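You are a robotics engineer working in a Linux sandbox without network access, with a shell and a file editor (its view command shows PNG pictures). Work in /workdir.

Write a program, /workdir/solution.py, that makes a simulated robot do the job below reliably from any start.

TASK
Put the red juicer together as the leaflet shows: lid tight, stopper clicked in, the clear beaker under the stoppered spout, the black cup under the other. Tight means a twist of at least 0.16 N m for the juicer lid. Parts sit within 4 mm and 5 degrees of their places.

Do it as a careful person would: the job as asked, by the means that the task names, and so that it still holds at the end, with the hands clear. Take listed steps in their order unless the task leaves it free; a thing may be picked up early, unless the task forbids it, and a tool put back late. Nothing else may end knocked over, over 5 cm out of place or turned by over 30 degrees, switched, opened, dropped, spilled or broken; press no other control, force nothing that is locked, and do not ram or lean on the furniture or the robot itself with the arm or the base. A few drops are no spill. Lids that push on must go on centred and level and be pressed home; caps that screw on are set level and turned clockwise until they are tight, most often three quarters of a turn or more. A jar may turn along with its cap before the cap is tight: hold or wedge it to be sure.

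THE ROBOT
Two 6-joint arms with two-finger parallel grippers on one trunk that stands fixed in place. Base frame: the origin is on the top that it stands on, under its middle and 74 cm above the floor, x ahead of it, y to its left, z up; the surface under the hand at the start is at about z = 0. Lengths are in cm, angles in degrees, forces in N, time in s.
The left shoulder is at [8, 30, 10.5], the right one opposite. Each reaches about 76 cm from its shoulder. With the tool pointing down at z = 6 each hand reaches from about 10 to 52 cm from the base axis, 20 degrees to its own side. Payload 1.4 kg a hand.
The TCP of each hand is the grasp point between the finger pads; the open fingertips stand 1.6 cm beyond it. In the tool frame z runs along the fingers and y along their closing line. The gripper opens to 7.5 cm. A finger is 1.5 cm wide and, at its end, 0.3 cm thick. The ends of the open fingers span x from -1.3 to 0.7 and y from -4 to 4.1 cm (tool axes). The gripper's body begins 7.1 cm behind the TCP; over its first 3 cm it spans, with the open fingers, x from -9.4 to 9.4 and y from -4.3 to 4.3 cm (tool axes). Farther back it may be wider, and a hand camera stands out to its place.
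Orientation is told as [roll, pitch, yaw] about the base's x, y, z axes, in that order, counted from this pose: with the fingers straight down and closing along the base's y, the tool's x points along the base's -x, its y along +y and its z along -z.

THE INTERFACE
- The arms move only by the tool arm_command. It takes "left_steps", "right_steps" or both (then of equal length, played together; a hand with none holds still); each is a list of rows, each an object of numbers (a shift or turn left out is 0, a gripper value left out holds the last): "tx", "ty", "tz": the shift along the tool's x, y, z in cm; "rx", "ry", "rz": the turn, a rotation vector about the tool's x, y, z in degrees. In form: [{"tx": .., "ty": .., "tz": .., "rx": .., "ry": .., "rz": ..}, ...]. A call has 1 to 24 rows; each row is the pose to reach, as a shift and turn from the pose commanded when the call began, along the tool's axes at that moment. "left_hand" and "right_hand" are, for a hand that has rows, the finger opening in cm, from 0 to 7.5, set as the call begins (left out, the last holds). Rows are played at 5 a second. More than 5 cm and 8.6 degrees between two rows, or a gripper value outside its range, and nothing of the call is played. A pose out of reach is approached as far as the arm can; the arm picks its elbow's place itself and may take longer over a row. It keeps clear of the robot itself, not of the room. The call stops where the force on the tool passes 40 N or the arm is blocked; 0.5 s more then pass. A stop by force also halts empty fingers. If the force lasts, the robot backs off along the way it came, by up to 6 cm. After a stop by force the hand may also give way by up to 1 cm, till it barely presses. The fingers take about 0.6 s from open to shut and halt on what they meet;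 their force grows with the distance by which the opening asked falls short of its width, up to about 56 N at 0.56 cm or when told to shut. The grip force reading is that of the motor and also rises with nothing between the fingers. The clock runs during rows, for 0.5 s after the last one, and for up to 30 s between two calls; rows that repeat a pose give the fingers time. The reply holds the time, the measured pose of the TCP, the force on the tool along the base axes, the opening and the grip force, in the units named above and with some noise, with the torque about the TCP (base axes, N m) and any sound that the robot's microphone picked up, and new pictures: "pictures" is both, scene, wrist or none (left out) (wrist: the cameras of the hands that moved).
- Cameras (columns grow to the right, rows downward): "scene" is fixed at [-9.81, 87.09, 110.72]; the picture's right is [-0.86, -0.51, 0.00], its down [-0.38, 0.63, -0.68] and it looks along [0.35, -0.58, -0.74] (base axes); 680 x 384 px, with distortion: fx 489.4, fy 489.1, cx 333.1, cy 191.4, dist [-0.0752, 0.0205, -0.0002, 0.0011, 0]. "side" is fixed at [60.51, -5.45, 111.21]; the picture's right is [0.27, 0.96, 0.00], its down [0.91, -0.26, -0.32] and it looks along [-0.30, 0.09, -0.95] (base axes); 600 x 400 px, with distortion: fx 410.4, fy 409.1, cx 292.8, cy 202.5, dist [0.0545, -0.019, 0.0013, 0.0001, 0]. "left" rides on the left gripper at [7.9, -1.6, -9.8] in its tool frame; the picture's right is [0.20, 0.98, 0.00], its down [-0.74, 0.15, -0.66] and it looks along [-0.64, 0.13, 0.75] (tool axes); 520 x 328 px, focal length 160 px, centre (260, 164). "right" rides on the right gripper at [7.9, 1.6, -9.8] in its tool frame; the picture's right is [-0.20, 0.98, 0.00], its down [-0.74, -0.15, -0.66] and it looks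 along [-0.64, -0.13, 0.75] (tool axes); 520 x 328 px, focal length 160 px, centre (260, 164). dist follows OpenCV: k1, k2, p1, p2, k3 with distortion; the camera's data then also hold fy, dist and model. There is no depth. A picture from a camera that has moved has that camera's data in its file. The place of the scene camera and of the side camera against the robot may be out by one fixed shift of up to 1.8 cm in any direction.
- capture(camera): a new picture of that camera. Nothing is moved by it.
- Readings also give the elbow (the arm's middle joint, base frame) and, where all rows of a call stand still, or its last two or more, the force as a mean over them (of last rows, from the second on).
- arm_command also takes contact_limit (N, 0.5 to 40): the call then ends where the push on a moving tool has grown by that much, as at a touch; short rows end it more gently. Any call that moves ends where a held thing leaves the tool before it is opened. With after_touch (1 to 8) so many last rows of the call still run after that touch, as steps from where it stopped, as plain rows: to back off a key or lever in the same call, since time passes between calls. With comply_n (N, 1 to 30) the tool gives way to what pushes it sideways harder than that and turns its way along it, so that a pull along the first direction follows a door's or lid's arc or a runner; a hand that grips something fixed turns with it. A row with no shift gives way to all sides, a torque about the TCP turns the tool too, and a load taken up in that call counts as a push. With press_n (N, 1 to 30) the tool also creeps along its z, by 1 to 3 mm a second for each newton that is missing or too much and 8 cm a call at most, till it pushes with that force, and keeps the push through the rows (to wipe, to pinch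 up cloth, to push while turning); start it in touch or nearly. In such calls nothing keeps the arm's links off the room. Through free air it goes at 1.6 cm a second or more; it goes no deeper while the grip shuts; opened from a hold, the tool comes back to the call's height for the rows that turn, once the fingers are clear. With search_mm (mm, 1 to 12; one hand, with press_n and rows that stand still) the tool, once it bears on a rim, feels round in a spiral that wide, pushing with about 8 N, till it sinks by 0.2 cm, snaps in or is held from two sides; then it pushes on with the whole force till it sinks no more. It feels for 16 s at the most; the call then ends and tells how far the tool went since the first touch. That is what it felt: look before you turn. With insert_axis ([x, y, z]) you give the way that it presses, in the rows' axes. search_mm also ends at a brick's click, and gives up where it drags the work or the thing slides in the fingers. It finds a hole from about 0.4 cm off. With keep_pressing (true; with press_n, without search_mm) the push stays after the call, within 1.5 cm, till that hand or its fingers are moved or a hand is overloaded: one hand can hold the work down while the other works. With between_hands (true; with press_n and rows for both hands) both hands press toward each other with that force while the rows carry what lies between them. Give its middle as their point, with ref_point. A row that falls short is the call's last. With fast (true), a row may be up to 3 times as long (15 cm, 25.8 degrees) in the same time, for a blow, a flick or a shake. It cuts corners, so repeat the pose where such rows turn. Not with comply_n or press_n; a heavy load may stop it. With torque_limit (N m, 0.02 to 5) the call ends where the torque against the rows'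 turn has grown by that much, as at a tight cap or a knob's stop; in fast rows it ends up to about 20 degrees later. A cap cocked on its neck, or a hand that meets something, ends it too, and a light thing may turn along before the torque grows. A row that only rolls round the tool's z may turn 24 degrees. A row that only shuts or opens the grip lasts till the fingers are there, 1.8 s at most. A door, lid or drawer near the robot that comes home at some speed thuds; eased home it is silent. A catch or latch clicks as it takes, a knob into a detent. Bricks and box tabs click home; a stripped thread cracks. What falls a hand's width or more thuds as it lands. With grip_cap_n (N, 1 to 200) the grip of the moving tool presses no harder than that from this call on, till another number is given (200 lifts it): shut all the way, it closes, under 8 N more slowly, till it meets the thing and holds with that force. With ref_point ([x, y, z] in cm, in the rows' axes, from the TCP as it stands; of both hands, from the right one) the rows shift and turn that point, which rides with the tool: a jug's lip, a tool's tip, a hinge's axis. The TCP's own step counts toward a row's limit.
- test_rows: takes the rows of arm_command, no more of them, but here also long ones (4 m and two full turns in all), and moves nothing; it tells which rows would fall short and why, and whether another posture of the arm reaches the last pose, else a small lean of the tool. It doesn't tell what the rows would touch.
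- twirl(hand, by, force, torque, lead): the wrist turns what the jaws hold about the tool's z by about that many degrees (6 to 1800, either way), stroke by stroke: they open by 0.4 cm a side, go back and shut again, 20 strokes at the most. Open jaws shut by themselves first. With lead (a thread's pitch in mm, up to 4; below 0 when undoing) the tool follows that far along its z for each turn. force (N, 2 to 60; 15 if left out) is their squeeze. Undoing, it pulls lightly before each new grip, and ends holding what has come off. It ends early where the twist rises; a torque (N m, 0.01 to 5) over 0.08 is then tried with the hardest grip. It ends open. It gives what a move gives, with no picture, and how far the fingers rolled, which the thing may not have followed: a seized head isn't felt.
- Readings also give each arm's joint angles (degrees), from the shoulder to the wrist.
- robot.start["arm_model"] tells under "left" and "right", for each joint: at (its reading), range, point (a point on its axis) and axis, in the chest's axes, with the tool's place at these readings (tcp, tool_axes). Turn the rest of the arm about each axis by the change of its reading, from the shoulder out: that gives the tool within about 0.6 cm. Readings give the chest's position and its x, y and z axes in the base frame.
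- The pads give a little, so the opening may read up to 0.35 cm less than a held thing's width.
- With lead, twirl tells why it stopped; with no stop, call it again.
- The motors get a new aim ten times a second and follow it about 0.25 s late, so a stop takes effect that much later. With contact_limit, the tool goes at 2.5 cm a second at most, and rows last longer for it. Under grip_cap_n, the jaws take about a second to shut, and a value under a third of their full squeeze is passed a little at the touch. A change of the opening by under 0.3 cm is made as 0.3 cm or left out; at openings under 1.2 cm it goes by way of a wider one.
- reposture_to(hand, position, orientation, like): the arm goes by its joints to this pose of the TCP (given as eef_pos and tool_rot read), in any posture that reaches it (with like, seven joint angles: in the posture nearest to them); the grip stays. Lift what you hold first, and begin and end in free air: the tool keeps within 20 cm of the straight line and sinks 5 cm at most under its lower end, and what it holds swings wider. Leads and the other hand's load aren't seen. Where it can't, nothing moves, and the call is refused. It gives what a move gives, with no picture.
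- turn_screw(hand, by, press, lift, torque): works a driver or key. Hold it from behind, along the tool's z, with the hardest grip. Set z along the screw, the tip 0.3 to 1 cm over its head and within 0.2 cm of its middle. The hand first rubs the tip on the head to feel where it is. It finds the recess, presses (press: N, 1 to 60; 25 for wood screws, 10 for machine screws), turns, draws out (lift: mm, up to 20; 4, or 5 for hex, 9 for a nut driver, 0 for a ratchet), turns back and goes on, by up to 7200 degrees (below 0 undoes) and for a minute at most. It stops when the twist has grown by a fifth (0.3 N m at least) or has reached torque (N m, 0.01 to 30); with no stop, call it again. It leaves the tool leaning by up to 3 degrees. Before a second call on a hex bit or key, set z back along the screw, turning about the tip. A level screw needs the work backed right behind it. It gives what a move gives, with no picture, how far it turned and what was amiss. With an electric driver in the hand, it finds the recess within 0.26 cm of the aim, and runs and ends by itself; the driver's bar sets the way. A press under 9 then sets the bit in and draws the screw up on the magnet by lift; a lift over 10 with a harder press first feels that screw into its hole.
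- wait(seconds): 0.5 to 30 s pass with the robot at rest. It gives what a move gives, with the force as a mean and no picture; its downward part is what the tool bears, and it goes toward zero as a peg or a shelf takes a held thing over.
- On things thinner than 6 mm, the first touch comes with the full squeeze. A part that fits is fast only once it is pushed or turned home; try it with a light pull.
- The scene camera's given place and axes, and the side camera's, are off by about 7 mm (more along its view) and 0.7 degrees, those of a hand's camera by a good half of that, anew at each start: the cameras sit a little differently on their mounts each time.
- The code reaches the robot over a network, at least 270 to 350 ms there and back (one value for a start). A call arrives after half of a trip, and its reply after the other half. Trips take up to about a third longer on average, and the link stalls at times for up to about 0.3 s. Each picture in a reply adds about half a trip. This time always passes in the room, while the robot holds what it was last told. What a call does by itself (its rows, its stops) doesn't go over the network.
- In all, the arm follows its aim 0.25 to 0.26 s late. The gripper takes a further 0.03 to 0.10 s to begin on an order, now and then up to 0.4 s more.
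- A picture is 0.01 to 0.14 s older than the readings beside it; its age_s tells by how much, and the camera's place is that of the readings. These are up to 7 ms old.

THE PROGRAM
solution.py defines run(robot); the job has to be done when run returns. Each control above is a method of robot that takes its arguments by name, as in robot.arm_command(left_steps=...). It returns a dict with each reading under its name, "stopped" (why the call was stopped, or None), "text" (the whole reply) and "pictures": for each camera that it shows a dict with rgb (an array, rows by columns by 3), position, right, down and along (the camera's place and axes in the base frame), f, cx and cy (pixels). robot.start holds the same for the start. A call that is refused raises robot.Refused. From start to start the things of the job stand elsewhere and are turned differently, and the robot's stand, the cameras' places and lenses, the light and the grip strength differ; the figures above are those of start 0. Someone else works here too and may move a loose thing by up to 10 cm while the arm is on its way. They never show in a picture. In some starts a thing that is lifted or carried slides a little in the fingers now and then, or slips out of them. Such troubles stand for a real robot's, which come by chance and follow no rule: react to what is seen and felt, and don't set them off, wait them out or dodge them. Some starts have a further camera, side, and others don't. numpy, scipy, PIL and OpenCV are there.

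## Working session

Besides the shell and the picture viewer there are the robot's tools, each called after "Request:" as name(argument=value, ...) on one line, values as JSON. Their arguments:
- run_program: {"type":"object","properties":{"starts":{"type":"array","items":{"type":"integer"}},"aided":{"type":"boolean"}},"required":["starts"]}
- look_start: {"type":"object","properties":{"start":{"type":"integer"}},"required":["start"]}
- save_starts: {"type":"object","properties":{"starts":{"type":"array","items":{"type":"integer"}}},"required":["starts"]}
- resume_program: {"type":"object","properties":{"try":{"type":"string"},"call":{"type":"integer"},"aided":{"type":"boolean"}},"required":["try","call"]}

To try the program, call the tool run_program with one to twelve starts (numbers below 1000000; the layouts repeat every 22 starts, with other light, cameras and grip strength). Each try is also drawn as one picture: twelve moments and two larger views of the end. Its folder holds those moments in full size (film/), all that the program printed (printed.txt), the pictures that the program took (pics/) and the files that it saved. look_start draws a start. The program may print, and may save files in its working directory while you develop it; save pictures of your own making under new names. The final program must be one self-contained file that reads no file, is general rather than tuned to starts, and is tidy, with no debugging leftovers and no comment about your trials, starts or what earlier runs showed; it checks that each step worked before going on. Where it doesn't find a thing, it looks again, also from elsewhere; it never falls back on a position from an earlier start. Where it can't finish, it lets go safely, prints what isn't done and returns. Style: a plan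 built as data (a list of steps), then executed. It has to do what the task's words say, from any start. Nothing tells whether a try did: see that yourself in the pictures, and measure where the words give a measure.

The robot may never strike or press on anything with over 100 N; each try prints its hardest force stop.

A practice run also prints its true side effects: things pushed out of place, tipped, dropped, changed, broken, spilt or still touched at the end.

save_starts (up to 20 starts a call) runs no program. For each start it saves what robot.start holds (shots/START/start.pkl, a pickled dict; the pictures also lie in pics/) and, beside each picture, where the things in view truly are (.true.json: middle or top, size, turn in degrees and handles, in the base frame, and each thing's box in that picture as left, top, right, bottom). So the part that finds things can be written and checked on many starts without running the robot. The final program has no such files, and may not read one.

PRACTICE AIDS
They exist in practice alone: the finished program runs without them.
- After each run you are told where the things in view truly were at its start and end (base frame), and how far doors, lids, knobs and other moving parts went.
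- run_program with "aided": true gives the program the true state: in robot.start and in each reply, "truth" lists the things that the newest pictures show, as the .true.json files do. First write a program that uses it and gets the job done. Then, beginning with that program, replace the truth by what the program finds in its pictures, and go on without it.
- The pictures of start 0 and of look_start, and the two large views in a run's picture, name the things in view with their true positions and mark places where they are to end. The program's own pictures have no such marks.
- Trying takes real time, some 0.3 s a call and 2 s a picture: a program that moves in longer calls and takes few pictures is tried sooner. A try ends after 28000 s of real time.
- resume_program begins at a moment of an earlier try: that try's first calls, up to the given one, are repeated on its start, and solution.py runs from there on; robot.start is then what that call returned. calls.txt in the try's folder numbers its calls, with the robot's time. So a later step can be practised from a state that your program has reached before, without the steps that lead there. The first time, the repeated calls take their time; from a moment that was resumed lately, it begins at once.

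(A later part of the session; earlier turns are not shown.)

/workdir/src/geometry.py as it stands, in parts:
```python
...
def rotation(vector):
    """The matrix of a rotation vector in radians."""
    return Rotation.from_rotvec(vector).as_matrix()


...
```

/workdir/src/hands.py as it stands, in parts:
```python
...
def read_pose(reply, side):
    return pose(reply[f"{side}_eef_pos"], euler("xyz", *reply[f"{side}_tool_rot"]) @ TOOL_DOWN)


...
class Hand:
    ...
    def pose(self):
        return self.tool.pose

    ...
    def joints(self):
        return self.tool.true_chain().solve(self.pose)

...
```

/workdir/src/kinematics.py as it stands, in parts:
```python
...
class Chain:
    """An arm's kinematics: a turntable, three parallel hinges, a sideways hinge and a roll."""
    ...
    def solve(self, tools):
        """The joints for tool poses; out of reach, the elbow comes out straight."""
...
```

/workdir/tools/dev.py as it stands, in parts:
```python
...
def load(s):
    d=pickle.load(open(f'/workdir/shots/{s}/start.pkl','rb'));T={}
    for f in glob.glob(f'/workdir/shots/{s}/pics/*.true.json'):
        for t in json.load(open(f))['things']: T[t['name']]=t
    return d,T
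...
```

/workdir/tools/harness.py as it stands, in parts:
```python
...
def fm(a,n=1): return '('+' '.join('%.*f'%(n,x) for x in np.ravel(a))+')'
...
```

```bash
cd /workdir; cat runs/020_start0/dev.txt | cut -c1-200; echo ------; cat runs/020_start4/dev.txt | cut -c1-200
```

```text
STEP 0 survey call 0 sim0 real0 cpu1
STEP 1 turn_base call 24 sim68 real145 cpu25
  best_turn 15 base (47 -4) -102 cpu33
Could not turn the base so that both spouts can be reached: no grip turns the base.
 let_go #24
  best_turn 15 base (47 -4) -102 cpu41
Could not turn the base so that both spouts can be reached: no grip turns the base.
 let_go #28
  best_turn 15 base (47 -4) -102 cpu48
Could not turn the base so that both spouts can be reached: no grip turns the base.
 let_go #32
  NOTE #34 left hand out of reach, approached as far as the arm can row 4 (row 4: joint 4 at its end (1 is at the shoulder); short by 0.6 cm and 0.0 degrees)
  NOTE #36 right hand out of reach, approached as far as the arm can row 3 (row 3: joint 4 at its end (1 is at the shoulder); short by 0.6 cm and 0.0 degrees)
  best_turn 15 base (47 -4) -102 cpu57
Could not turn the base so that both spouts can be reached: no grip turns the base.
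 let_go #36
  NOTE #38 left hand out of reach, approached as far as the arm can row 1 (row 1: joint 4 at its end (1 is at the shoulder); short by 0.4 cm and 0.0 degrees)
  NOTE #40 right hand out of reach, approached as far as the arm can row 2 (row 2: joint 4 at its end (1 is at the shoulder); short by 1.2 cm and 0.0 degrees)
FINAL !!dru(-28.8 -12.7 -12.5)y21 t0 !!wip(-29.3 -32.7 -13.1)y9 t0 !!str(-12.9 -4.6 -13.1)y0 t0 !!aug(3.2 -37.1 -13.1)y0 t0 !!lid(17.4 8.1 -19.0)y0 t0 !!hop(36.2 -19.3 -24.3)y0 t0 !!pus(1.3 -12.8 -21.
END GAVE UP at 1 turn the base so that both spouts can be reached call 42 sim147 real250 cpu57 MB346
------
STEP 0 survey call 0 sim0 real0 cpu1
STEP 1 turn_base call 24 sim68 real147 cpu25
  best_turn -60 base (50 0) 176 cpu38
  stroke #24 left tilt80 -60.0
  L1 #26 bas77
  L2 #28 bas57
  squeeze #31 base's post 2.2
  L3 #36 bas89 lid81
  inspected #36 bas true(0.0 0.0 0.0) y0 t0 err(0.0 0.0 0.0) y0 t0
  stroke #36 left tilt80 -7.68176709826264
  L4 #38 bas89
  L5 #40 bas81 lid40 cup99
  squeeze #45 base's post 2.2
  L6 #50 bas91
  inspected #50 bas true(0.0 0.0 0.0) y0 t0 err(0.0 0.0 0.0) y0 t0
STEP 2 fit drum call 50 sim139 real244 cpu40
  L7 #52 bas94 dru87 lid74 hop0 bea92 wip95 pus70 str74 aug92 sto100
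  L8 #52 bas100 dru88 lid82 bea93 wip98 cup97 hop86 str68 pus100 aug100 sto100
 transfer #52 drum left tilt60 from (39 24 0) to base
  L9 #55 bas82 dru79 wip87
  L10 #57 dru71 wip69
  squeeze #60 drum 0.4
  L11 #62 dru83 wip77 | dru true(25.1 -0.6 1.7) y147 t1 err(0.2 0.2 0.3) y0 t1
  L12 #65 dru77 bas94 lid74 | dru true(0.3 0.3 17.8) y0 t3 err(0.4 0.1 0.7) y1 t3
  lower #75 h0.15 floor-1.2 off (0.03 -0.09) F (-1 1 2)
  L13 #79 dru86 bas76
   = dru true(-0.1 -0.1 12.5) y0 t0 err(0.1 0.0 0.0) y-0 t0
STEP 3 fit wiper call 79 sim192 real312 cpu45
  L14 #81 bas76 dru83 lid73 hop1 bea91 wip88 pus69 str74 aug92 sto100
  L15 #81 bas83 dru85 lid80 bea93 wip89 cup97 hop86 str69 pus100 aug100 sto100
 transfer #81 wiper left tilt55 from (22 38 -0) to drum
  L16 #83 wip99 bea62 str80
  L17 #85 wip94 bea63 str64
  squeeze #90 wiper 0.3
  L18 #92 wip85 bea60 str67 | wip true(45.6 8.0 2.7) y-4 t2 err(0.2 0.3 0.3) y-0 t2
  L19 #94 dru77 bas86 wip88 | wip true(0.0 -0.3 20.6) y0 t1 err(0.1 0.1 0.2) y0 t1
  lower #99 h6.79 floor1.2 off (0.03 -0.11) F (-1 -0 1)
   find_key #99 h6.79
  lower #100 h6.65 floor1.2 off (0.00 -0.20) F (-1 1 0)
  L20 #103 dru77 bas84 wip86 | wip true(-0.4 -0.1 20.5) y-1 t1 err(0.1 0.0 0.2) y1 t1
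   aim_again #106 h7.05
  lower #108 h6.81 floor1.2 off (0.31 -0.15) F (1 -2 2)
   stir #109 h6.77
  lower #110 h6.71 floor1.2 off (0.13 -0.12) F (-2 2 1)
   find_key #110 h6.71
  lower #111 h6.71 floor1.2 off (0.15 -0.08) F (-2 0 1)
  L21 #114 dru75 bas83 wip86 | wip true(-0.2 -0.3 20.3) y0 t1 err(0.1 0.0 0.0) y0 t1
   aim_again #117 h7.42
  lower #119 h6.76 floor1.2 off (0.34 -0.25) F (1 -0 2)
   stir #120 h5.76
  lower #124 h0.96 floor1.2 off (-0.01 -0.01) F (-2 1 0)
  L22 #128 dru78 bas82 wip91
  inspected #128 wip true(-0.1 -0.1 13.1) y-1 t0 err(0.0 0.0 0.0) y1 t0
   = wip true(-0.1 -0.1 13.1) y-1 t0 err(0.0 0.0 0.0) y1 t0
STEP 4 fit strainer call 128 sim271 real447 cpu50
  L23 #130 bas76 dru75 lid74 hop0 wip63 bea95 pus69 str74 aug92 sto100
  L24 #130 bas85 dru70 lid84 wip27 bea93 cup97 hop84 str67 pus100 aug100 sto100
 transfer #130 strainer left tilt55 from (30 6 -0) to drum
  L25 #132 bas95 dru95 str80 wip86 aug79 hop87
  L26 #134 bas95 str72 dru96 aug83 wip81 hop75
  squeeze #136 strainer 0.35
  L27 #138 bas71 str88 dru94 aug82 wip90 hop78 | str true(13.7 16.1 2.2) t3 err(-0.1 0.2 0.3) t3
  L28 #140 dru87 bas97 str84 wip94 lid91 | str true(0.1 -0.2 21.6) t1 err(0.1 0.1 0.1) t1
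  lower #151 h0.14 floor0.0 off (0.08 -0.02) F (0 -1 2)
  L29 #155 dru72 bas69 wip57 str68 lid65
  inspected #155 str true(-0.3 -0.2 13.1) t0 err(0.2 0.1 0.0) t0
   = str true(-0.3 -0.2 13.1) t0 err(0.2 0.1 0.0) t0
STEP 5 fit auger call 155 sim315 real514 cpu55
  L30 #157 bas80 dru75 lid74 hop1 wip32 bea94 str58 pus69 aug94 sto100
  L31 #157 bas89 dru96 lid85 bea93 cup97 hop85 pus100 aug100 sto100
 transfer #157 auger left tilt70 from (28 -8 0) to drum
  L32 #159 bas78 dru77 aug100 wip72 hop87 lid84 str87
  L33 #161 bas84 dru88 aug77 hop74 wip71 lid87 str93 cup87
  squeeze #164 auger 2.1
  L34 #166 bas82 dru88 aug100 hop80 wip68 lid84 str92 cup93 | aug true(1.9 24.4 1.6) t2 err(-0.1 -0.0 0.1) t2
  L35 #168 dru48 aug88 str75 | aug true(0.3 -0.2 21.8) t1 err(0.1 0.1 0.1) t2
  lower #179 h0.12 floor-1.2 off (-0.07 -0.21) F (0 2 3)
  L36 #183 dru62 bas33 wip58 str70 aug42
   = aug true(0.0 -0.0 13.1) t0 err(-0.0 -0.1 0.0) t0
STEP 6 fit lid call 183 sim362 real587 cpu60
  L37 #185 bas77 dru78 lid72 hop0 wip38 bea94 str75 pus71 aug31 sto100
  L38 #185 bas76 dru75 lid81 wip67 bea94 cup96 hop85 str73 pus100 aug26 sto100
 transfer #185 lid right tilt60 from (51 -23 -0) to drum
  L39 #188 lid68 bas59 dru76 wip64 str62 aug100
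  L40 #190 lid56 bas61 dru89 wip74 str85
  squeeze #194 lid 5.7
  L41 #196 lid80 bas67 dru88 wip67 str53 | lid true(-21.7 11.1 1.5) t2 err(0.0 -0.0 0.3) t2
  L42 #199 dru63 lid78 wip50 str18 | lid true(0.1 0.5 22.1) t1 err(-0.1 -0.1 0.4) t1
  lower #206 h0.25 floor-1.2 off (0.00 0.07) F (-2 -3 1)
  L43 #210 lid67 str90
   = lid true(-0.0 -0.1 19.1) t0 err(-0.0 -0.1 0.1) t1
STEP 7 tighten_lid call 210 sim409 real664 cpu64
  stroke #210 left tilt75 -90.0
  L44 #213 lid55 str94
  L45 #215 lid62 str70 aug56
  squeeze #220 lid 5.72
  squeeze #225 lid 5.6
  squeeze #230 lid 5.7
  squeeze #236 lid 5.65
  STOP #237 stopped in row 11 (left hand): the torque grew by the amount asked; the commanded pose is now the measured one
  wind_up #239 0.53
  L46 #243 lid55 str99
STEP 8 fit hopper call 243 sim483 real752 cpu66
  L47 #245 bas76 dru80 lid69 hop1 wip34 bea94 str53 pus73 aug38 sto100
  L48 #245 bas80 dru79 lid83 wip28 bea94 cup5 hop86 str56 pus100 sto100
  find #245 cup False 
 transfer #245 hopper left tilt60 from (24 -25 -0) to drum
  L49 #247 bas55 hop80 dru83 lid86 cup10 wip59 str29
  L50 #249 hop50 bas53 dru93 cup22 lid85 wip63 str95
  L51 #251 bas57 hop84 dru76 lid90 cup8 wip64 str33
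  squeeze #254 hopper 0.33
  L52 #256 hop75 bas59 dru96 lid84 wip69 str93 | hop true(-10.6 36.0 1.7) t1 err(-0.4 -0.1 0.2) t2
  L53 #258 lid78 hop77 | hop true(0.2 -0.3 27.8) t2 err(0.1 -0.1 0.2) t1
  lower #261 h2.09 floor-1.2 off (0.14 -0.10) F (3 -2 3)
   find_key #261 h2.09
  lower #262 h1.93 floor-1.2 off (0.18 -0.10) F (-3 2 -3)
  L54 #265 lid66 hop76 | hop true(-0.2 -0.2 26.6) t1 err(0.1 -0.1 0.2) t0
   aim_again #267 h2.52
  lower #269 h1.99 floor-1.2 off (0.16 -0.09) F (0 -1 3)
   stir #270 h1.98
  lower #271 h1.99 floor-1.2 off (0.28 -0.31) F (1 -0 3)
   find_key #271 h1.99
  lower #272 h1.99 floor-1.2 off (0.33 -0.24) F (0 -0 -0)
  L55 #275 lid63 hop74 | hop true(-0.2 -0.0 26.8) t1 err(0.1 -0.1 0.1) t1
   aim_again #278 h2.56
  lower #280 h2.07 floor-1.2 off (0.16 -0.15) F (3 -3 6)
   stir #281 h1.97
  lower #282 h1.93 floor-1.2 off (0.21 0.03) F (-2 2 -0)
   find_key #282 h1.93
  lower #283 h1.89 floor-1.2 off (0.18 0.04) F (-2 3 -2)
Could not set the hopper on: the hopper does not go down.
 let_go #283
  STOP #285 stopped in row 18 (left hand): the held thing left the tool; the commanded pose is now the measured one
Could not let go: the left hand lost the hopper.
 let_go #285
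  locate #287 hopper
  L56 #291 bas83 bea88 dru85 hop18 wip50 sto97
  L57 #291 
  L58 #291 
  find #291 hopper False 
  L59 #296 hop2 cup8 pus100 sto100
  L60 #296 
  L61 #296 
  find #296 hopper False 
  L62 #301 bea96 hop3
  L63 #301 
  L64 #301 
  find #301 hopper False 
Could not let go: the hopper is not to be found standing on the table.
  L65 #303 bas77 dru82 lid67 wip32 hop5 bea94 str54 pus85 aug38 sto100
  L66 #303 bas78 dru75 lid80 wip46 bea98 hop2 cup3 str49 aug23
  find #303 hopper False 
  find #303 cup False 
 transfer #303 hopper left tilt60 from (30 -6 0) to drum
  L67 #305 bas58 dru94 hop4 lid91 wip62 str56
  locate #305 hopper
  L68 #309 bas80 bea89 dru95 hop23 wip51 str8 sto98
  L69 #309 
  L70 #309 
  find #309 hopper False 
  L71 #314 hop0 cup7 pus100 sto95
  L72 #314 
  L73 #314 
  find #314 hopper False 
  L74 #319 bea89 hop3 lid72
  L75 #319 
  L76 #319 
  find #319 hopper False 
Could not set the hopper on: the hopper is not to be found standing on the table.
 let_go #319
  L77 #321 bas78 dru82 lid67 wip32 hop5 bea96 str54 pus89 aug33 sto100
  L78 #321 bas77 dru75 lid79 wip46 bea98 hop1 cup5 str51 aug24
  find #321 hopper False 
  find #321 cup False 
 transfer #321 hopper left tilt60 from (30 -6 0) to drum
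  L79 #323 bas61 dru91 hop6 lid89 wip64 str57
  locate #323 hopper
  L80 #327 bas78 bea89 dru75 hop19 wip45 sto100
  L81 #327 
  L82 #327 
  find #327 hopper False 
  L83 #332 hop1 cup7 pus100 sto95
  L84 #332 
  L85 #332 
  find #332 hopper False 
  L86 #337 bea71 hop3 lid72
  L87 #337 
  L88 #337 
  find #337 hopper False 
Could not set the hopper on: the hopper is not to be found standing on the table.
 let_go #337
  L89 #339 bas77 dru82 lid66 wip32 hop5 bea94 str58 pus78 aug32 sto100
  L90 #339 bas75 dru76 lid79 wip45 bea98 hop2 cup3 str50 aug19
  find #339 hopper False 
  find #339 cup False 
 transfer #339 hopper left tilt60 from (30 -6 0) to drum
  L91 #341 bas63 dru90 hop2 lid90 wip60 str48
  locate #341 hopper
  L92 #345 bas77 bea85 dru87 hop21 wip47 str10 sto100
  L93 #345 
  L94 #345 
  find #345 hopper False 
  L95 #350 hop3 cup8 pus100 sto99
  L96 #350 
  L97 #350 
  find #350 hopper False 
  L98 #355 bea96 hop3 lid70
  L99 #355 
  L100 #355 
  find #355 hopper False 
Could not set the hopper on: the hopper is not to be found standing on the table.
 let_go #355
FINAL dru0.13 wip0.29 str0.29 aug0.08 lid0.25 !!hop(8.4 21.9 -28.1)y0 t57 !!pus(16.7 36.2 -21.3)y0 t0 !!sto(21.4 32.0 -14.9)y0 t0 !!bea(41.7 17.5 0.0)y0 t0 !!cup(-36.3 30.0 -1.4)y0 t87
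END GAVE UP at 8 set the hopper on call 357 sim695 real1022 cpu98 MB361
```

```bash
cd /workdir && cat > tools/sm.sh <<'E'
#!/bin/bash
# compact view of a run's dev.txt: sm.sh RUNDIR [from-step] [to-step]
awk -v a=${2:-0} -v b=${3:-99} '/^STEP/{s=$2} (s>=a&&s<=b)||/^(END|FINAL)/' /workdir/runs/$1/dev.txt | grep -vE '^  L[0-9]+ #[0-9]+ [^|]*$' | sed -E 's/^(  L[0-9]+ #[0-9]+) [^|]*\|/\1/; s/; the commanded pose is now the measured one//; s/out of reach, approached as far as the arm can/OOR/' | cut -c1-${W:-150}
E
chmod +x tools/sm.sh; tools/sm.sh 020_start1; echo; tools/sm.sh 020_start12
```

```text
STEP 0 survey call 0 sim0 real0 cpu1
STEP 1 turn_base call 24 sim69 real146 cpu26
  best_turn 0 base (37 2) 34 cpu30
STEP 2 fit drum call 24 sim69 real155 cpu30
 transfer #26 drum left tilt15 from (41 32 -0) to (38 32)
  squeeze #35 drum 0.25
  L5 #37 dru true(19.5 22.1 2.3) y-128 t1 err(-0.2 0.3 0.2) y0 t1
  lower #46 h-0.03 floor-1.2 off (-0.01 -0.01) F (1 -1 6)
 transfer #52 drum left tilt45 from (38 32 0) to base
  squeeze #61 drum 0.29
  L11 #63 dru true(17.2 23.9 1.8) y-32 t2 err(-0.3 0.2 0.5) y1 t2
  L12 #65 dru true(-0.1 0.7 18.3) y-1 t2 err(-0.1 0.1 0.3) y1 t2
  lower #76 h0.12 floor-1.2 off (-0.07 -0.12) F (-1 1 4)
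   = dru true(0.0 -0.1 12.5) y-1 t0 err(-0.0 0.1 0.0) y1 t0
STEP 3 fit wiper call 80 sim190 real305 cpu43
 transfer #82 wiper left tilt40 from (20 35 0) to drum
  squeeze #89 wiper 0.32
  L18 #91 wip true(4.3 37.0 2.7) y-52 t1 err(-0.3 0.2 0.1) y1 t1
  L19 #94 wip true(0.2 -0.2 21.5) y0 t0 err(-0.0 0.0 -0.0) y0 t0
  lower #101 h6.67 floor0.8 off (0.11 -0.26) F (-0 1 2)
   find_key #101 h6.67
  lower #102 h6.71 floor0.8 off (0.22 -0.17) F (0 -1 4)
  L20 #105 wip true(-0.0 -0.2 20.4) y-1 t0 err(0.0 0.0 0.0) y1 t0
   aim_again #106 h7.37
  lower #113 h0.81 floor0.8 off (-0.05 0.04) F (-0 -1 0)
  inspected #117 wip true(-0.0 -0.0 13.1) y-1 t0 err(0.0 -0.0 -0.0) y1 t0
   = wip true(-0.0 -0.0 13.1) y-1 t0 err(0.0 -0.0 -0.0) y1 t0
STEP 4 fit strainer call 117 sim250 real400 cpu48
 transfer #119 strainer left tilt50 from (19 4 -0) to drum
  squeeze #128 strainer 0.32
  L26 #130 str true(-13.7 11.5 2.7) t1 err(-0.2 -0.1 0.2) t1
  L27 #132 str true(0.2 -0.1 21.4) t1 err(-0.1 0.1 0.1) t1
  lower #141 h0.29 floor0.2 off (-0.02 0.07) F (1 -1 -0)
  inspected #145 str true(0.0 -0.2 13.1) t0 err(-0.0 0.0 -0.1) t0
   = str true(0.0 -0.2 13.1) t0 err(-0.0 0.0 -0.1) t0
STEP 5 fit auger call 145 sim296 real467 cpu53
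 transfer #147 auger left tilt55 from (28 21 -0) to drum
  locate #149 auger
  find #154 auger True (27.5 21.3)
  squeeze #159 auger 2.12
  L35 #161 aug true(2.4 21.2 2.5) t1 err(-0.1 0.0 0.0) t1
  L36 #163 aug true(-0.0 0.3 21.2) t1 err(0.0 -0.0 0.1) t0
  lower #174 h1.36 floor-1.2 off (0.12 -0.45) F (0 -0 3)
   find_key #179 h1.01
  lower #180 h0.97 floor-1.2 off (0.09 0.03) F (0 -0 2)
  L37 #183 aug true(-0.0 -0.0 14.0) t1 err(0.0 -0.1 0.1) t1
   aim_again #186 h1.12
  lower #187 h1.02 floor-1.2 off (0.01 0.10) F (1 -0 -1)
   stir #188 h1.04
  lower #189 h0.98 floor-1.2 off (-0.06 0.00) F (1 2 -0)
   find_key #199 h1.36
  lower #200 h1.37 floor-1.2 off (0.07 -0.16) F (-1 6 -4)
  L38 #203 aug true(-0.1 -0.1 13.9) t3 err(0.1 -0.1 0.5) t2
  NOTE #204 left hand OOR row 1 (row 1: joint 4 at its end (1 is at the shoulder); short by 0.5 cm and 2.0 degrees)
  NOTE #205 left hand OOR row 1 (row 1: joint 4 at its end (1 is at the shoulder); short by 0.5 cm and 1.0 degrees)
  NOTE #206 left hand OOR row 1 (row 1: joint 4 at its end (1 is at the shoulder); short by 0.4 cm and 1.0 degrees)
   aim_again #206 h1.43
  lower #207 h1.29 floor-1.2 off (0.05 -0.04) F (0 7 -9)
  NOTE #208 left hand OOR row 16 (row 16: joint 4 at its end (1 is at the shoulder); short by 0.8 cm and 0.0 degrees)
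   stir #208 h1.40
  lower #209 h1.31 floor-1.2 off (-0.03 -0.01) F (0 1 -4)
   find_key #219 h1.59
  lower #220 h1.40 floor-1.2 off (-0.02 -0.03) F (0 -1 1)
Could not put the auger in: the auger does not go down.
 let_go #220
  lower #229 h0.39 floor-1.2 off (0.85 -0.35) F (-0 0 2)
 transfer #235 auger left tilt60 from (37 20 0) to drum
  squeeze #241 auger 2.09
  L44 #243 aug true(9.1 15.1 2.0) t2 err(-0.2 0.2 0.1) t1
  L45 #245 aug true(0.0 0.2 21.3) t2 err(0.0 0.1 0.1) t1
  lower #257 h1.43 floor-1.2 off (0.12 -0.39) F (2 1 1)
   find_key #262 h1.02
  lower #264 h0.03 floor-1.2 off (0.05 0.14) F (0 -1 5)
   = aug true(-0.0 -0.0 13.1) t0 err(0.0 -0.1 0.0) t0
STEP 6 fit lid call 268 sim506 real779 cpu64
 transfer #270 lid right tilt55 from (45 -18 0) to drum
  squeeze #280 lid 5.62
  L51 #282 lid true(-5.3 -21.3 1.9) t1 err(0.2 0.0 0.4) t0
  L52 #284 lid true(-0.4 -0.1 21.9) t1 err(-0.1 -0.0 0.5) t1
  lower #291 h0.20 floor-1.2 off (0.15 0.09) F (-4 -3 -0)
   = lid true(0.1 -0.1 19.1) t0 err(-0.1 -0.0 0.0) t0
STEP 7 tighten_lid call 295 sim553 real831 cpu68
  stroke #295 left tilt65 -90.0
  squeeze #305 lid 5.58
  squeeze #311 lid 5.69
  squeeze #316 lid 5.62
  squeeze #323 lid 5.54
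  STOP #324 stopped in row 9 (left hand): the torque grew by the amount asked
  STOP #328 stopped in row 2 (left hand): the held thing left the tool
Could not screw the lid tight: the left hand lost the grip.
 let_go #328
  stroke #330 left tilt65 -90.0
  squeeze #337 lid 5.62
  STOP #338 stopped in row 3 (left hand): the torque grew by the amount asked
  wind_up #340 0.52
STEP 8 fit hopper call 344 sim659 real992 cpu73
 transfer #346 hopper left tilt55 from (22 -23 -0) to drum
  squeeze #355 hopper 0.4
  L63 #357 hop true(-26.3 -12.0 1.4) t4 err(0.4 -1.1 0.5) t5
  L64 #359 hop true(0.0 0.6 27.9) t2 err(-0.0 -0.1 0.2) t2
  lower #364 h2.00 floor-1.2 off (0.10 -0.20) F (1 -1 3)
   find_key #364 h2.00
  lower #365 h1.95 floor-1.2 off (0.10 -0.17) F (1 -1 3)
  L65 #368 hop true(-0.1 -0.1 26.7) t1 err(-0.0 -0.0 0.1) t0
   aim_again #370 h2.58
  lower #372 h1.97 floor-1.2 off (0.25 -0.20) F (1 -1 6)
   stir #373 h1.95
  lower #374 h1.92 floor-1.2 off (0.33 -0.23) F (1 0 3)
   find_key #374 h1.92
  lower #375 h1.91 floor-1.2 off (0.31 -0.25) F (2 -0 2)
  L66 #378 hop true(-0.1 0.0 26.7) t1 err(-0.1 -0.1 0.1) t0
   aim_again #379 h2.50
  lower #383 h-0.05 floor-1.2 off (0.14 0.05) F (-2 -0 7)
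   = hop true(0.1 -0.2 24.3) t0 err(-0.0 0.1 -0.1) t0
STEP 9 fit pusher call 387 sim727 real1109 cpu77
 transfer #389 pusher left tilt65 from (21 -6 0) to drum
  squeeze #397 pusher 2.48
  L72 #399 pus true(-18.2 2.5 2.0) t1 err(-0.0 -0.3 0.1) t1
  L73 #402 pus true(0.3 0.3 30.7) t1 err(-0.1 0.0 0.0) t1
  lower #416 h-0.07 floor-1.2 off (0.02 -0.11) F (-0 -0 4)
   = pus true(0.0 -0.2 21.3) t0 err(-0.0 0.0 0.0) t0
STEP 10 click_stopper call 420 sim779 real1198 cpu81
Could not click the stopper in: no grip takes the stopper to its place.
 let_go #422
Could not click the stopper in: no grip takes the stopper to its place.
 let_go #424
Could not click the stopper in: no grip takes the stopper to its place.
 let_go #426
Could not click the stopper in: no grip takes the stopper to its place.
 let_go #428
FINAL dru0.10 wip0.10 str0.20 aug0.10 lid0.22 hop0.23 pus0.15 !!sto(-10.8 -39.3 -14.9)y0 t0 !!bea(2.4 24.6 0.0)y0 t0 !!cup(-29.9 -29.7 0.0)y0 t0
END GAVE UP at 10 click the stopper in call 430 sim779 real1226 cpu85 MB363

STEP 0 survey call 0 sim0 real0 cpu1
STEP 1 turn_base call 24 sim70 real151 cpu26
  best_turn 0 base (37 15) -82 cpu30
STEP 2 fit drum call 24 sim70 real158 cpu30
 transfer #26 drum left tilt40 from (39 43 -0) to base
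  squeeze #35 drum 0.36
  L5 #37 dru true(-27.3 5.8 2.4) y-11 t1 err(0.0 0.2 0.2) y-1 t1
  L6 #39 dru true(-0.5 -0.5 18.5) y1 t1 err(-0.1 0.0 0.4) y-1 t1
  lower #49 h0.04 floor-1.2 off (0.09 -0.04) F (-2 1 3)
   = dru true(0.0 0.1 12.5) y1 t0 err(-0.0 -0.0 0.0) y-1 t0
STEP 3 fit wiper call 53 sim143 real248 cpu34
 transfer #55 wiper left tilt40 from (18 52 0) to drum
  squeeze #64 wiper 0.32
  L12 #66 wip true(-39.7 -13.4 2.6) y14 t1 err(-0.3 0.5 0.2) y-1 t1
  L13 #69 wip true(0.1 0.1 21.2) y1 t0 err(-0.1 0.0 0.1) y-0 t0
  lower #81 h0.41 floor0.4 off (-0.07 -0.02) F (1 0 2)
  inspected #85 wip true(-0.2 0.0 13.1) y-1 t0 err(0.2 0.0 0.0) y-0 t0
   = wip true(-0.2 0.0 13.1) y-1 t0 err(0.2 0.0 0.0) y-0 t0
STEP 4 fit strainer call 85 sim195 real320 cpu38
 transfer #87 strainer left tilt40 from (17 19 -0) to drum
  squeeze #94 strainer 0.25
  L19 #96 str true(-7.1 -19.6 2.6) t1 err(-0.2 0.1 0.1) t1
  L20 #98 str true(0.0 0.1 21.2) t0 err(0.1 0.0 0.1) t1
  lower #107 h0.33 floor0.2 off (0.12 -0.02) F (-0 1 -1)
  inspected #111 str true(-0.1 0.1 12.8) t6 err(-0.1 -0.2 0.8) t1
   = str true(-0.1 0.1 12.8) t6 err(-0.1 -0.2 0.8) t1
STEP 5 fit auger call 111 sim239 real390 cpu42
 transfer #113 auger left tilt55 from (15 6 -0) to drum
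  squeeze #119 auger 2.08
  L26 #121 aug true(5.2 -23.0 2.1) t2 err(0.1 -0.1 0.2) t1
  L27 #123 aug true(-0.5 0.1 21.0) t1 err(0.1 0.1 0.1) t1
  lower #134 h1.32 floor-1.2 off (0.12 -0.27) F (-0 -0 5)
   find_key #144 h1.05
  lower #145 h1.03 floor-1.2 off (0.22 -0.01) F (1 -1 4)
  L28 #148 aug true(0.0 -0.1 14.1) t2 err(0.1 0.0 0.2) t1
   aim_again #151 h1.18
  lower #152 h1.11 floor-1.2 off (-0.04 0.04) F (0 -3 -1)
   stir #153 h1.22
  lower #154 h1.18 floor-1.2 off (0.25 0.08) F (-2 0 -0)
   find_key #164 h2.29
  lower #165 h2.86 floor-1.2 off (0.43 -0.01) F (-1 0 -2)
  L29 #168 aug true(-0.4 0.2 16.9) t1 err(0.2 0.1 0.2) t1
   aim_again #171 h3.32
  lower #176 h-0.00 floor-1.2 off (0.18 -0.19) F (0 0 5)
   = aug true(0.0 0.0 13.1) t0 err(-0.1 0.0 0.0) t0
STEP 6 fit lid call 180 sim349 real580 cpu48
 transfer #182 lid left tilt50 from (53 -6 -0) to drum
  squeeze #193 lid 5.69
  L36 #195 lid true(21.8 12.5 1.1) t2 err(-0.1 0.2 0.4) t2
  L37 #197 lid true(-0.5 -0.4 22.0) t1 err(0.1 0.1 0.2) t1
  lower #204 h0.14 floor-1.2 off (0.17 -0.33) F (-0 1 2)
   = lid true(0.0 0.1 19.1) t0 err(-0.1 -0.0 -0.1) t0
STEP 7 tighten_lid call 208 sim396 real653 cpu52
  stroke #208 left tilt60 -90.0
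  squeeze #216 lid 5.59
  squeeze #223 lid 5.73
  squeeze #230 lid 5.69
  squeeze #235 lid 5.65
  STOP #236 stopped in row 9 (left hand): the torque grew by the amount asked
  wind_up #239 0.48
STEP 8 fit hopper call 243 sim471 real748 cpu54
 transfer #245 hopper left tilt55 from (26 -18 -0) to drum
  squeeze #252 hopper 0.29
  L46 #254 hop true(30.5 -15.0 1.8) t2 err(0.1 -0.0 0.3) t2
  L47 #256 hop true(-0.7 0.1 27.6) t2 err(0.1 0.1 0.3) t1
  lower #264 h-0.13 floor-1.2 off (0.03 -0.03) F (-2 1 4)
   = hop true(-0.1 0.1 24.3) t0 err(0.1 -0.0 -0.1) t0
STEP 9 fit pusher call 268 sim514 real799 cpu58
 transfer #270 pusher left tilt60 from (28 -3 -0) to drum
  squeeze #279 pusher 2.42
  L53 #281 pus true(16.2 -12.0 2.2) t1 err(0.0 -0.0 0.2) t1
  L54 #283 pus true(-0.3 -0.0 30.7) t0 err(0.0 0.1 0.1) t1
  lower #295 h-0.12 floor-1.2 off (0.19 -0.01) F (-2 1 3)
   = pus true(0.0 0.0 21.3) t0 err(-0.1 0.1 0.0) t0
STEP 10 click_stopper call 299 sim564 real854 cpu62
 transfer #301 stopper left tilt45 from (16 -22 0) to drum
  NOTE #306 left hand OOR row 4 (row 4: the arm would meet the robot's body; short by 0.6 cm and 0.0 degrees)
  NOTE #307 left hand OOR row 1 (row 1: the arm would meet the robot's body; short by 1.2 cm and 0.0 degrees)
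  NOTE #308 left hand OOR row 1 (row 1: the arm would meet the robot's body; short by 1.1 cm and 0.0 degrees)
  NOTE #309 left hand OOR row 1 (row 1: the arm would meet the robot's body; short by 1.1 cm and 0.0 degrees)
Could not click the stopper in: the fingers did not close on the stopper.
 let_go #310
 transfer #316 stopper left tilt45 from (16 -22 0) to drum
  locate #319 stopper
  find #323 stopper True (12.5 -18.1)
Could not click the stopper in: the stopper has been moved.
 let_go #323
 transfer #325 stopper left tilt45 from (12 -18 0) to drum
  NOTE #326 left hand OOR row 9 (row 9: the arm would meet the other arm; short by 1.1 cm and 5.0 degrees)
  locate #327 stopper
  find #331 stopper True (12.4 -17.9)
  NOTE #332 left hand OOR row 9 (row 9: the arm would meet the other arm; short by 1.2 cm and 5.0 degrees)
  NOTE #333 left hand OOR row 9 (row 9: the arm would meet the robot's body; short by 0.9 cm and 0.0 degrees)
  NOTE #334 left hand OOR row 1 (row 1: the arm would meet the robot's body; short by 3.4 cm and 1.0 degrees)
  NOTE #335 left hand OOR row 1 (row 1: the arm would meet the robot's body; short by 3.4 cm and 1.0 degrees)
  NOTE #336 left hand OOR row 1 (row 1: the arm would meet the robot's body; short by 3.4 cm and 1.0 degrees)
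Could not click the stopper in: the fingers did not close on the stopper.
 let_go #337
 transfer #339 stopper left tilt45 from (12 -18 0) to drum
  locate #341 stopper
  find #345 stopper True (12.4 -17.9)
  NOTE #347 left hand OOR row 9 (row 9: the arm would meet the robot's body; short by 0.9 cm and 0.0 degrees)
  NOTE #348 left hand OOR row 1 (row 1: the arm would meet the robot's body; short by 3.3 cm and 0.0 degrees)
  NOTE #349 left hand OOR row 1 (row 1: the arm would meet the robot's body; short by 3.2 cm and 0.0 degrees)
  NOTE #350 left hand OOR row 1 (row 1: the arm would meet the robot's body; short by 3.0 cm and 0.0 degrees)
Could not click the stopper in: the fingers did not close on the stopper.
 let_go #351
FINAL dru0.14 wip0.08 str0.18 aug0.03 lid0.21 hop0.14 pus0.03 stopper? !!bea(-12.1 -10.0 0.0)y0 t0 !!cup(28.6 0.6 0.0)y0 t0
END GAVE UP at 10 click the stopper in call 353 sim645 real950 cpu71 MB337
```

```bash
cd /workdir && cat > /tmp/fr.py <<'E'
from dev import *
from job import *
import matplotlib
E
tools/py /tmp/fr.py 2>&1 | tail -1; cat > tools/fr.py <<'E'
from dev import *
from job import *
import harness
def series(run,side):
    L=pickle.load(open(f'/workdir/runs/{run}/log.pkl','rb'));st=pickle.load(open(f'/workdir/runs/{run}/ck0.pkl','rb')).robot.start
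    ch=Chain(side,st);aim=read_pose(st,side);out=[];prev=ch.solve(aim);k=0
    for n,m,kw,r in L:
        if m!='arm_command' or side+'_steps' not in kw: continue
        rows=np.array([[x[a] for a in('tx','ty','tz','rx','ry','rz')] for x in kw[side+'_steps']]);P=aim@pose(rows[:,:3],rotation(np.radians(rows[:,3:])))
        rd=read_pose(r,side)
        if r['stopped'] or any('reach' in x for x in r):
            aim=rd;k+=1;out.append(None)
            continue
        Q=ch.solve(np.concatenate([aim[None],P]));aim=P[-1];q=ch.solve(rd)
        out.append(dict(n=n,Q=Q,q=q,dq=q-prev,k=k,F=r[side+'_force'],w=r[side+'_grip_width'],jq=ch.joints(r[side+'_joint angles']),lag=(aim-rd)[:3,3]));prev=q
    return ch,out
if __name__=='__main__':
    ch,S=series(sys.argv[1],sys.argv[2])
    for s in S[int(sys.argv[3]):int(sys.argv[4])]:
        if s: print(s['n'],len(s['Q'])-1,'dcmd',harness.fm(s['Q'][-1]-s['Q'][0]),'dq',harness.fm(s['dq']),'lag',harness.fm(s['Q'][-1]-s['q'],2),harness.fm(s['lag']))
E
tools/py tools/fr.py 020_start12 left 0 62
```

```text
ModuleNotFoundError: No module named 'matplotlib'
1 14 dcmd (-43.8 -66.5 44.3 -40.6 1.8 -0.3) dq (-43.6 -66.6 44.4 -40.4 1.5 -0.3) lag (-0.15 0.04 -0.12 -0.26 0.31 0.04) (-0.0 0.2 0.2)
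5 21 dcmd (-25.5 29.3 -27.0 33.5 -38.6 101.1) dq (-25.2 29.1 -26.6 32.7 -38.0 101.3) lag (-0.44 0.22 -0.52 0.55 -0.32 -0.19) (-0.1 0.1 0.2)
7 16 dcmd (109.8 3.8 -12.9 2.2 37.8 -2.7) dq (109.1 4.1 -13.8 3.2 37.1 -2.7) lag (0.28 -0.09 0.39 -0.42 0.40 -0.25) (-0.0 -0.1 -0.1)
9 24 dcmd (25.1 -17.3 20.0 -0.6 28.5 -144.0) dq (25.3 -16.9 20.0 -0.8 28.9 -144.1) lag (0.05 -0.41 0.33 -0.23 0.04 -0.19) (-0.0 0.1 0.0)
10 10 dcmd (9.8 -7.0 7.9 -0.6 11.2 -57.1) dq (9.6 -7.0 7.7 -0.4 10.8 -57.0) lag (0.28 -0.39 0.47 -0.41 0.45 -0.29) (-0.0 0.0 0.0)
12 15 dcmd (-79.8 15.2 -15.8 2.1 5.6 9.3) dq (-78.9 14.8 -14.9 1.5 6.3 9.1) lag (-0.59 -0.05 -0.37 0.25 -0.23 -0.08) (-0.2 0.2 0.1)
14 21 dcmd (-40.0 -24.1 27.6 -36.3 -44.7 93.5) dq (-40.2 -23.9 26.8 -35.7 -44.3 93.2) lag (-0.43 -0.19 0.47 -0.44 -0.65 0.22) (0.0 0.0 -0.1)
27 15 dcmd (1.9 61.3 -47.5 36.6 -44.2 -75.8) dq (1.2 60.9 -47.0 36.1 -44.4 -75.4) lag (0.22 0.24 -0.05 -0.01 -0.36 -0.13) (0.2 -0.2 -0.1)
29 7 dcmd (5.7 0.2 14.9 -18.8 0.9 6.1) dq (5.6 0.7 14.4 -18.4 0.5 5.7) lag (0.32 -0.17 0.49 -0.36 0.04 0.29) (0.0 -0.3 -0.1)
31 5 dcmd (-0.0 0.5 5.8 -6.6 0.6 0.5) dq (0.3 -0.1 6.4 -7.1 0.5 0.6) lag (0.01 0.48 -0.11 0.14 0.19 0.10) (-0.0 0.0 -0.3)
32 1 dcmd (-0.2 0.7 -0.6 0.6 0.1 -0.3) dq (-0.2 0.9 -0.3 0.6 -0.0 -0.2) lag (-0.01 0.24 -0.38 0.10 0.32 0.08) (0.1 0.2 -0.0)
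33 1 dcmd (-0.0 -0.2 -0.3 -0.0 0.1 -0.0) dq (0.1 0.0 -0.3 0.1 0.2 -0.1) lag (-0.12 -0.00 -0.39 -0.00 0.29 0.14) (0.1 0.3 0.2)
34 1 dcmd (-0.1 -0.2 -0.0 -0.1 -0.0 0.1) dq (-0.1 -0.2 0.2 -0.5 0.4 0.6) lag (-0.18 -0.01 -0.58 0.43 -0.13 -0.35) (0.1 0.2 0.3)
35 2 dcmd (0.0 0.0 0.0 0.0 0.0 0.0) dq (-0.1 -0.1 0.1 -0.1 -0.3 -0.2) lag (-0.08 0.08 -0.71 0.54 0.18 -0.12) (0.1 0.2 0.2)
36 5 dcmd (0.1 -1.0 -5.5 6.5 0.0 0.1) dq (0.1 -0.3 -5.6 6.7 1.0 -0.3) lag (-0.12 -0.61 -0.62 0.30 -0.76 0.22) (0.2 -0.0 0.8)
38 18 dcmd (49.4 -26.9 -4.0 3.0 29.1 60.2) dq (49.1 -27.5 -3.6 4.2 28.8 59.9) lag (0.17 -0.01 -0.99 -0.94 -0.40 0.50) (0.4 -0.4 0.9)
40 3 dcmd (-0.0 0.2 0.2 -1.4 -0.7 0.6) dq (-0.0 0.7 -0.3 -0.9 -0.5 0.3) lag (0.20 -0.44 -0.47 -1.42 -0.55 0.77) (0.3 -0.4 0.9)
41 1 dcmd (0.1 -0.1 0.2 -0.5 -0.1 0.3) dq (0.0 0.0 0.1 -0.4 -0.2 0.3) lag (0.32 -0.57 -0.31 -1.48 -0.42 0.81) (0.3 -0.4 0.9)
42 3 dcmd (0.1 -0.9 3.3 -2.4 0.2 0.1) dq (0.3 -0.6 3.2 -2.3 0.1 0.3) lag (0.14 -0.95 -0.22 -1.57 -0.41 0.61) (0.2 -0.3 1.1)
43 3 dcmd (-0.2 -1.3 3.7 -2.8 0.0 -0.2) dq (-0.1 -0.9 2.8 -2.1 0.2 0.0) lag (0.08 -1.40 0.64 -2.24 -0.58 0.40) (0.2 -0.3 0.9)
44 3 dcmd (-0.1 -1.0 3.4 -2.6 -0.2 -0.2) dq (0.1 -1.4 4.0 -3.1 0.1 -0.3) lag (-0.12 -1.01 -0.02 -1.72 -0.84 0.45) (0.3 -0.3 1.0)
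45 3 dcmd (-0.2 -0.3 2.6 -2.0 -0.3 0.0) dq (-0.3 -0.5 2.9 -2.5 -0.2 0.2) lag (-0.04 -0.81 -0.33 -1.26 -0.92 0.26) (0.2 -0.3 1.0)
46 3 dcmd (0.1 -0.3 2.4 -1.8 -0.1 -0.2) dq (0.0 -0.4 2.5 -1.7 -0.3 -0.4) lag (0.03 -0.69 -0.44 -1.31 -0.71 0.45) (0.3 -0.3 1.0)
47 3 dcmd (0.1 -0.3 2.6 -2.3 0.2 0.2) dq (0.0 -0.3 2.4 -1.9 -0.0 -0.1) lag (0.07 -0.75 -0.28 -1.65 -0.46 0.74) (0.4 -0.3 1.0)
48 3 dcmd (0.0 -0.4 2.7 -2.6 0.2 0.3) dq (0.2 -0.9 1.8 -1.9 0.3 0.3) lag (-0.05 -0.26 0.66 -2.34 -0.56 0.69) (0.5 -0.3 0.3)
49 3 dcmd (-0.1 0.5 1.1 -0.9 -0.1 -0.1) dq (-0.1 -0.3 0.6 -0.6 0.0 0.0) lag (-0.12 0.55 1.18 -2.60 -0.68 0.62) (0.6 -0.3 -0.5)
50 2 dcmd (0.6 -0.8 -1.7 1.0 0.4 0.3) dq (0.2 -0.0 -0.2 0.2 0.2 0.2) lag (0.30 -0.23 -0.32 -1.79 -0.40 0.79) (0.5 -0.5 0.8)
51 2 dcmd (-0.0 -0.0 0.0 -0.0 -0.0 0.0) dq (0.0 -0.1 0.0 -1.0 0.0 0.2) lag (0.28 -0.16 -0.32 -0.82 -0.44 0.56) (0.2 -0.4 0.5)
52 9 dcmd (-2.1 1.1 -24.8 24.0 -1.4 -1.6) dq (-1.9 1.0 -24.9 23.0 -1.9 -0.9) lag (0.12 -0.03 -0.25 0.13 0.05 -0.15) (-0.0 -0.0 0.1)
56 14 dcmd (-100.2 11.1 18.6 12.3 -29.3 -79.1) dq (-99.8 10.8 18.6 11.8 -28.8 -79.0) lag (-0.25 0.33 -0.24 0.64 -0.43 -0.26) (-0.0 -0.1 0.0)
58 7 dcmd (6.5 0.5 15.3 -20.6 0.0 8.6) dq (6.6 0.3 14.9 -19.8 -0.4 8.7) lag (-0.27 0.49 0.17 -0.18 -0.02 -0.37) (-0.1 0.1 -0.3)
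60 5 dcmd (0.1 2.2 5.3 -7.5 0.6 -0.3) dq (-0.0 2.8 4.9 -7.4 0.3 -0.7) lag (-0.12 -0.12 0.53 -0.26 0.23 0.05) (-0.1 -0.1 -0.2)
61 1 dcmd (0.2 -0.7 0.4 -0.1 0.2 0.4) dq (-0.1 -0.2 0.5 -0.1 0.2 0.1) lag (0.16 -0.60 0.47 -0.24 0.19 0.35) (0.0 -0.2 0.1)
62 1 dcmd (0.3 -0.5 -0.1 0.0 -0.0 0.3) dq (0.1 -0.5 0.1 0.1 0.0 0.2) lag (0.32 -0.60 0.34 -0.35 0.12 0.46) (0.1 -0.1 0.1)
63 1 dcmd (0.2 0.0 -0.1 -0.1 -0.1 0.1) dq (0.2 -0.2 -0.0 -0.2 -0.1 0.2) lag (0.25 -0.42 0.23 -0.30 0.10 0.36) (0.1 -0.0 0.1)
64 2 dcmd (0.0 0.0 0.0 0.0 0.0 0.0) dq (0.1 -0.2 -0.1 0.0 0.1 0.1) lag (0.17 -0.21 0.32 -0.35 -0.03 0.28) (0.1 -0.1 -0.0)
65 5 dcmd (0.1 -1.8 -5.2 7.0 0.0 0.1) dq (0.2 -1.6 -4.5 6.2 0.0 0.2) lag (0.03 -0.35 -0.35 0.42 -0.04 0.14) (0.0 -0.0 0.3)
67 24 dcmd (102.2 -10.5 -29.8 4.8 43.7 85.8) dq (102.5 -10.9 -29.9 5.2 44.0 85.9) lag (-0.22 0.11 -0.27 0.01 -0.35 0.13) (0.1 -0.0 0.1)
68 1 dcmd (-0.0 1.7 -0.0 0.0 -0.0 -0.0) dq (-0.1 2.0 -0.2 0.2 -0.1 0.1) lag (-0.10 -0.26 -0.04 -0.18 -0.23 0.01) (-0.0 -0.0 0.2)
70 3 dcmd (-0.1 -0.8 1.3 -1.0 -0.3 -0.4) dq (-0.2 -0.1 0.2 -0.3 -0.4 -0.4) lag (-0.03 -0.94 1.09 -0.94 -0.14 0.02) (-0.1 0.0 0.1)
71 1 dcmd (-0.0 -0.7 1.0 -0.8 -0.1 -0.1) dq (0.0 -0.8 1.3 -0.7 0.1 0.1) lag (-0.10 -0.82 0.85 -1.03 -0.31 -0.22) (-0.0 -0.0 0.2)
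72 1 dcmd (-0.1 0.1 -0.2 -0.1 -0.2 -0.2) dq (-0.2 -0.1 0.2 -0.3 -0.6 -0.5) lag (0.07 -0.60 0.40 -0.77 0.14 0.03) (0.0 -0.0 0.3)
73 1 dcmd (0.2 0.2 -0.5 0.3 0.5 0.2) dq (-0.0 -0.1 0.0 -0.1 0.1 0.0) lag (0.28 -0.31 -0.09 -0.45 0.54 0.24) (0.1 -0.1 0.3)
74 3 dcmd (0.2 -0.7 3.0 -2.2 0.4 0.2) dq (0.4 -0.6 2.8 -2.1 0.7 0.3) lag (0.11 -0.50 0.16 -0.55 0.19 0.16) (0.0 -0.0 0.3)
75 3 dcmd (-0.2 -1.0 3.3 -2.3 -0.4 -0.1) dq (0.1 -1.0 3.2 -2.2 0.1 0.1) lag (-0.13 -0.50 0.30 -0.73 -0.22 0.04) (0.1 -0.0 0.3)
76 3 dcmd (-0.2 -0.8 3.1 -2.3 -0.4 -0.1) dq (-0.3 -0.9 3.1 -2.4 -0.3 -0.1) lag (-0.10 -0.40 0.27 -0.70 -0.28 -0.02) (0.1 -0.1 0.2)
77 3 dcmd (0.0 -0.6 2.8 -2.1 -0.1 -0.1) dq (-0.1 -0.6 3.0 -2.4 -0.0 -0.1) lag (0.01 -0.40 0.07 -0.40 -0.29 -0.03) (-0.0 -0.1 0.3)
78 3 dcmd (0.1 -0.7 2.8 -2.1 -0.0 -0.0) dq (0.2 -0.5 2.4 -1.7 -0.1 0.1) lag (-0.07 -0.58 0.47 -0.71 -0.24 -0.11) (0.0 -0.0 0.2)
79 3 dcmd (-0.1 -0.7 2.9 -2.3 0.0 -0.1) dq (0.0 -0.6 3.0 -2.3 0.0 0.0) lag (-0.16 -0.63 0.39 -0.67 -0.20 -0.21) (0.0 0.0 0.2)
80 3 dcmd (-0.1 -0.5 2.8 -2.3 0.0 -0.1) dq (-0.3 -0.4 2.5 -2.1 -0.0 -0.0) lag (0.00 -0.80 0.60 -0.90 -0.12 -0.28) (0.0 -0.0 0.3)
81 3 dcmd (0.2 -0.4 1.8 -1.6 0.1 -0.1) dq (0.3 -0.6 1.9 -1.6 -0.0 -0.5) lag (-0.10 -0.66 0.51 -0.87 -0.01 0.14) (0.1 0.0 0.2)
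82 2 dcmd (0.3 0.5 -0.7 0.4 0.5 0.0) dq (-0.0 -0.0 -0.0 0.0 -0.0 -0.0) lag (0.24 -0.18 -0.16 -0.51 0.51 0.20) (0.2 -0.1 0.3)
83 2 dcmd (-0.0 0.0 0.0 -0.0 -0.0 -0.0) dq (0.1 -0.0 -0.0 -0.1 -0.0 0.0) lag (0.17 -0.17 -0.13 -0.44 0.56 0.17) (0.2 -0.0 0.3)
84 9 dcmd (1.1 1.3 -25.1 23.8 0.7 0.9) dq (1.3 1.4 -25.4 23.4 0.9 0.9) lag (-0.00 -0.23 0.19 0.05 0.41 0.16) (-0.1 0.1 -0.0)
88 9 dcmd (61.1 -17.0 40.7 11.6 34.0 77.2) dq (60.6 -16.7 40.7 11.4 33.8 77.3) lag (0.50 -0.54 0.22 0.31 0.60 0.08) (-0.0 0.2 0.1)
90 5 dcmd (0.1 -2.1 12.1 -11.6 0.3 -1.6) dq (0.9 -1.9 12.1 -10.9 0.8 -0.6) lag (-0.25 -0.70 0.22 -0.39 0.04 -0.82) (0.1 0.0 0.1)
92 5 dcmd (-0.6 0.4 6.4 -7.8 -0.7 -1.0) dq (-0.5 -0.4 6.5 -8.0 -0.6 -1.5) lag (-0.38 0.11 0.12 -0.18 -0.10 -0.29) (0.1 0.1 -0.1)
93 1 dcmd (-0.2 0.8 -0.1 0.2 -0.1 0.4) dq (-0.0 1.0 -0.1 -0.0 -0.1 0.4) lag (-0.53 -0.13 0.07 0.04 -0.06 -0.33) (0.1 0.1 -0.0)
94 2 dcmd (0.0 0.0 0.0 0.0 0.0 0.0) dq (-0.1 0.4 -0.1 0.0 -0.1 0.2) lag (-0.48 -0.51 0.19 0.01 0.00 -0.55) (0.1 0.2 0.0)
95 5 dcmd (-0.1 -0.6 -6.5 7.1 -0.0 -0.2) dq (-0.9 -1.0 -5.6 6.3 -0.0 -1.0) lag (0.27 -0.14 -0.71 0.77 0.03 0.27) (-0.1 -0.0 0.4)
97 18 dcmd (-49.8 25.0 -55.6 -2.3 -39.6 -78.1) dq (-49.8 25.2 -56.2 -1.6 -39.8 -77.9) lag (0.26 -0.32 -0.11 0.11 0.20 0.07) (-0.2 -0.0 0.2)
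99 3 dcmd (-0.1 -0.7 1.1 -0.4 -0.4 -1.2) dq (-0.1 -0.3 0.8 -0.0 -0.1 -0.8) lag (0.27 -0.67 0.27 -0.29 -0.03 -0.29) (-0.2 -0.0 0.3)
```

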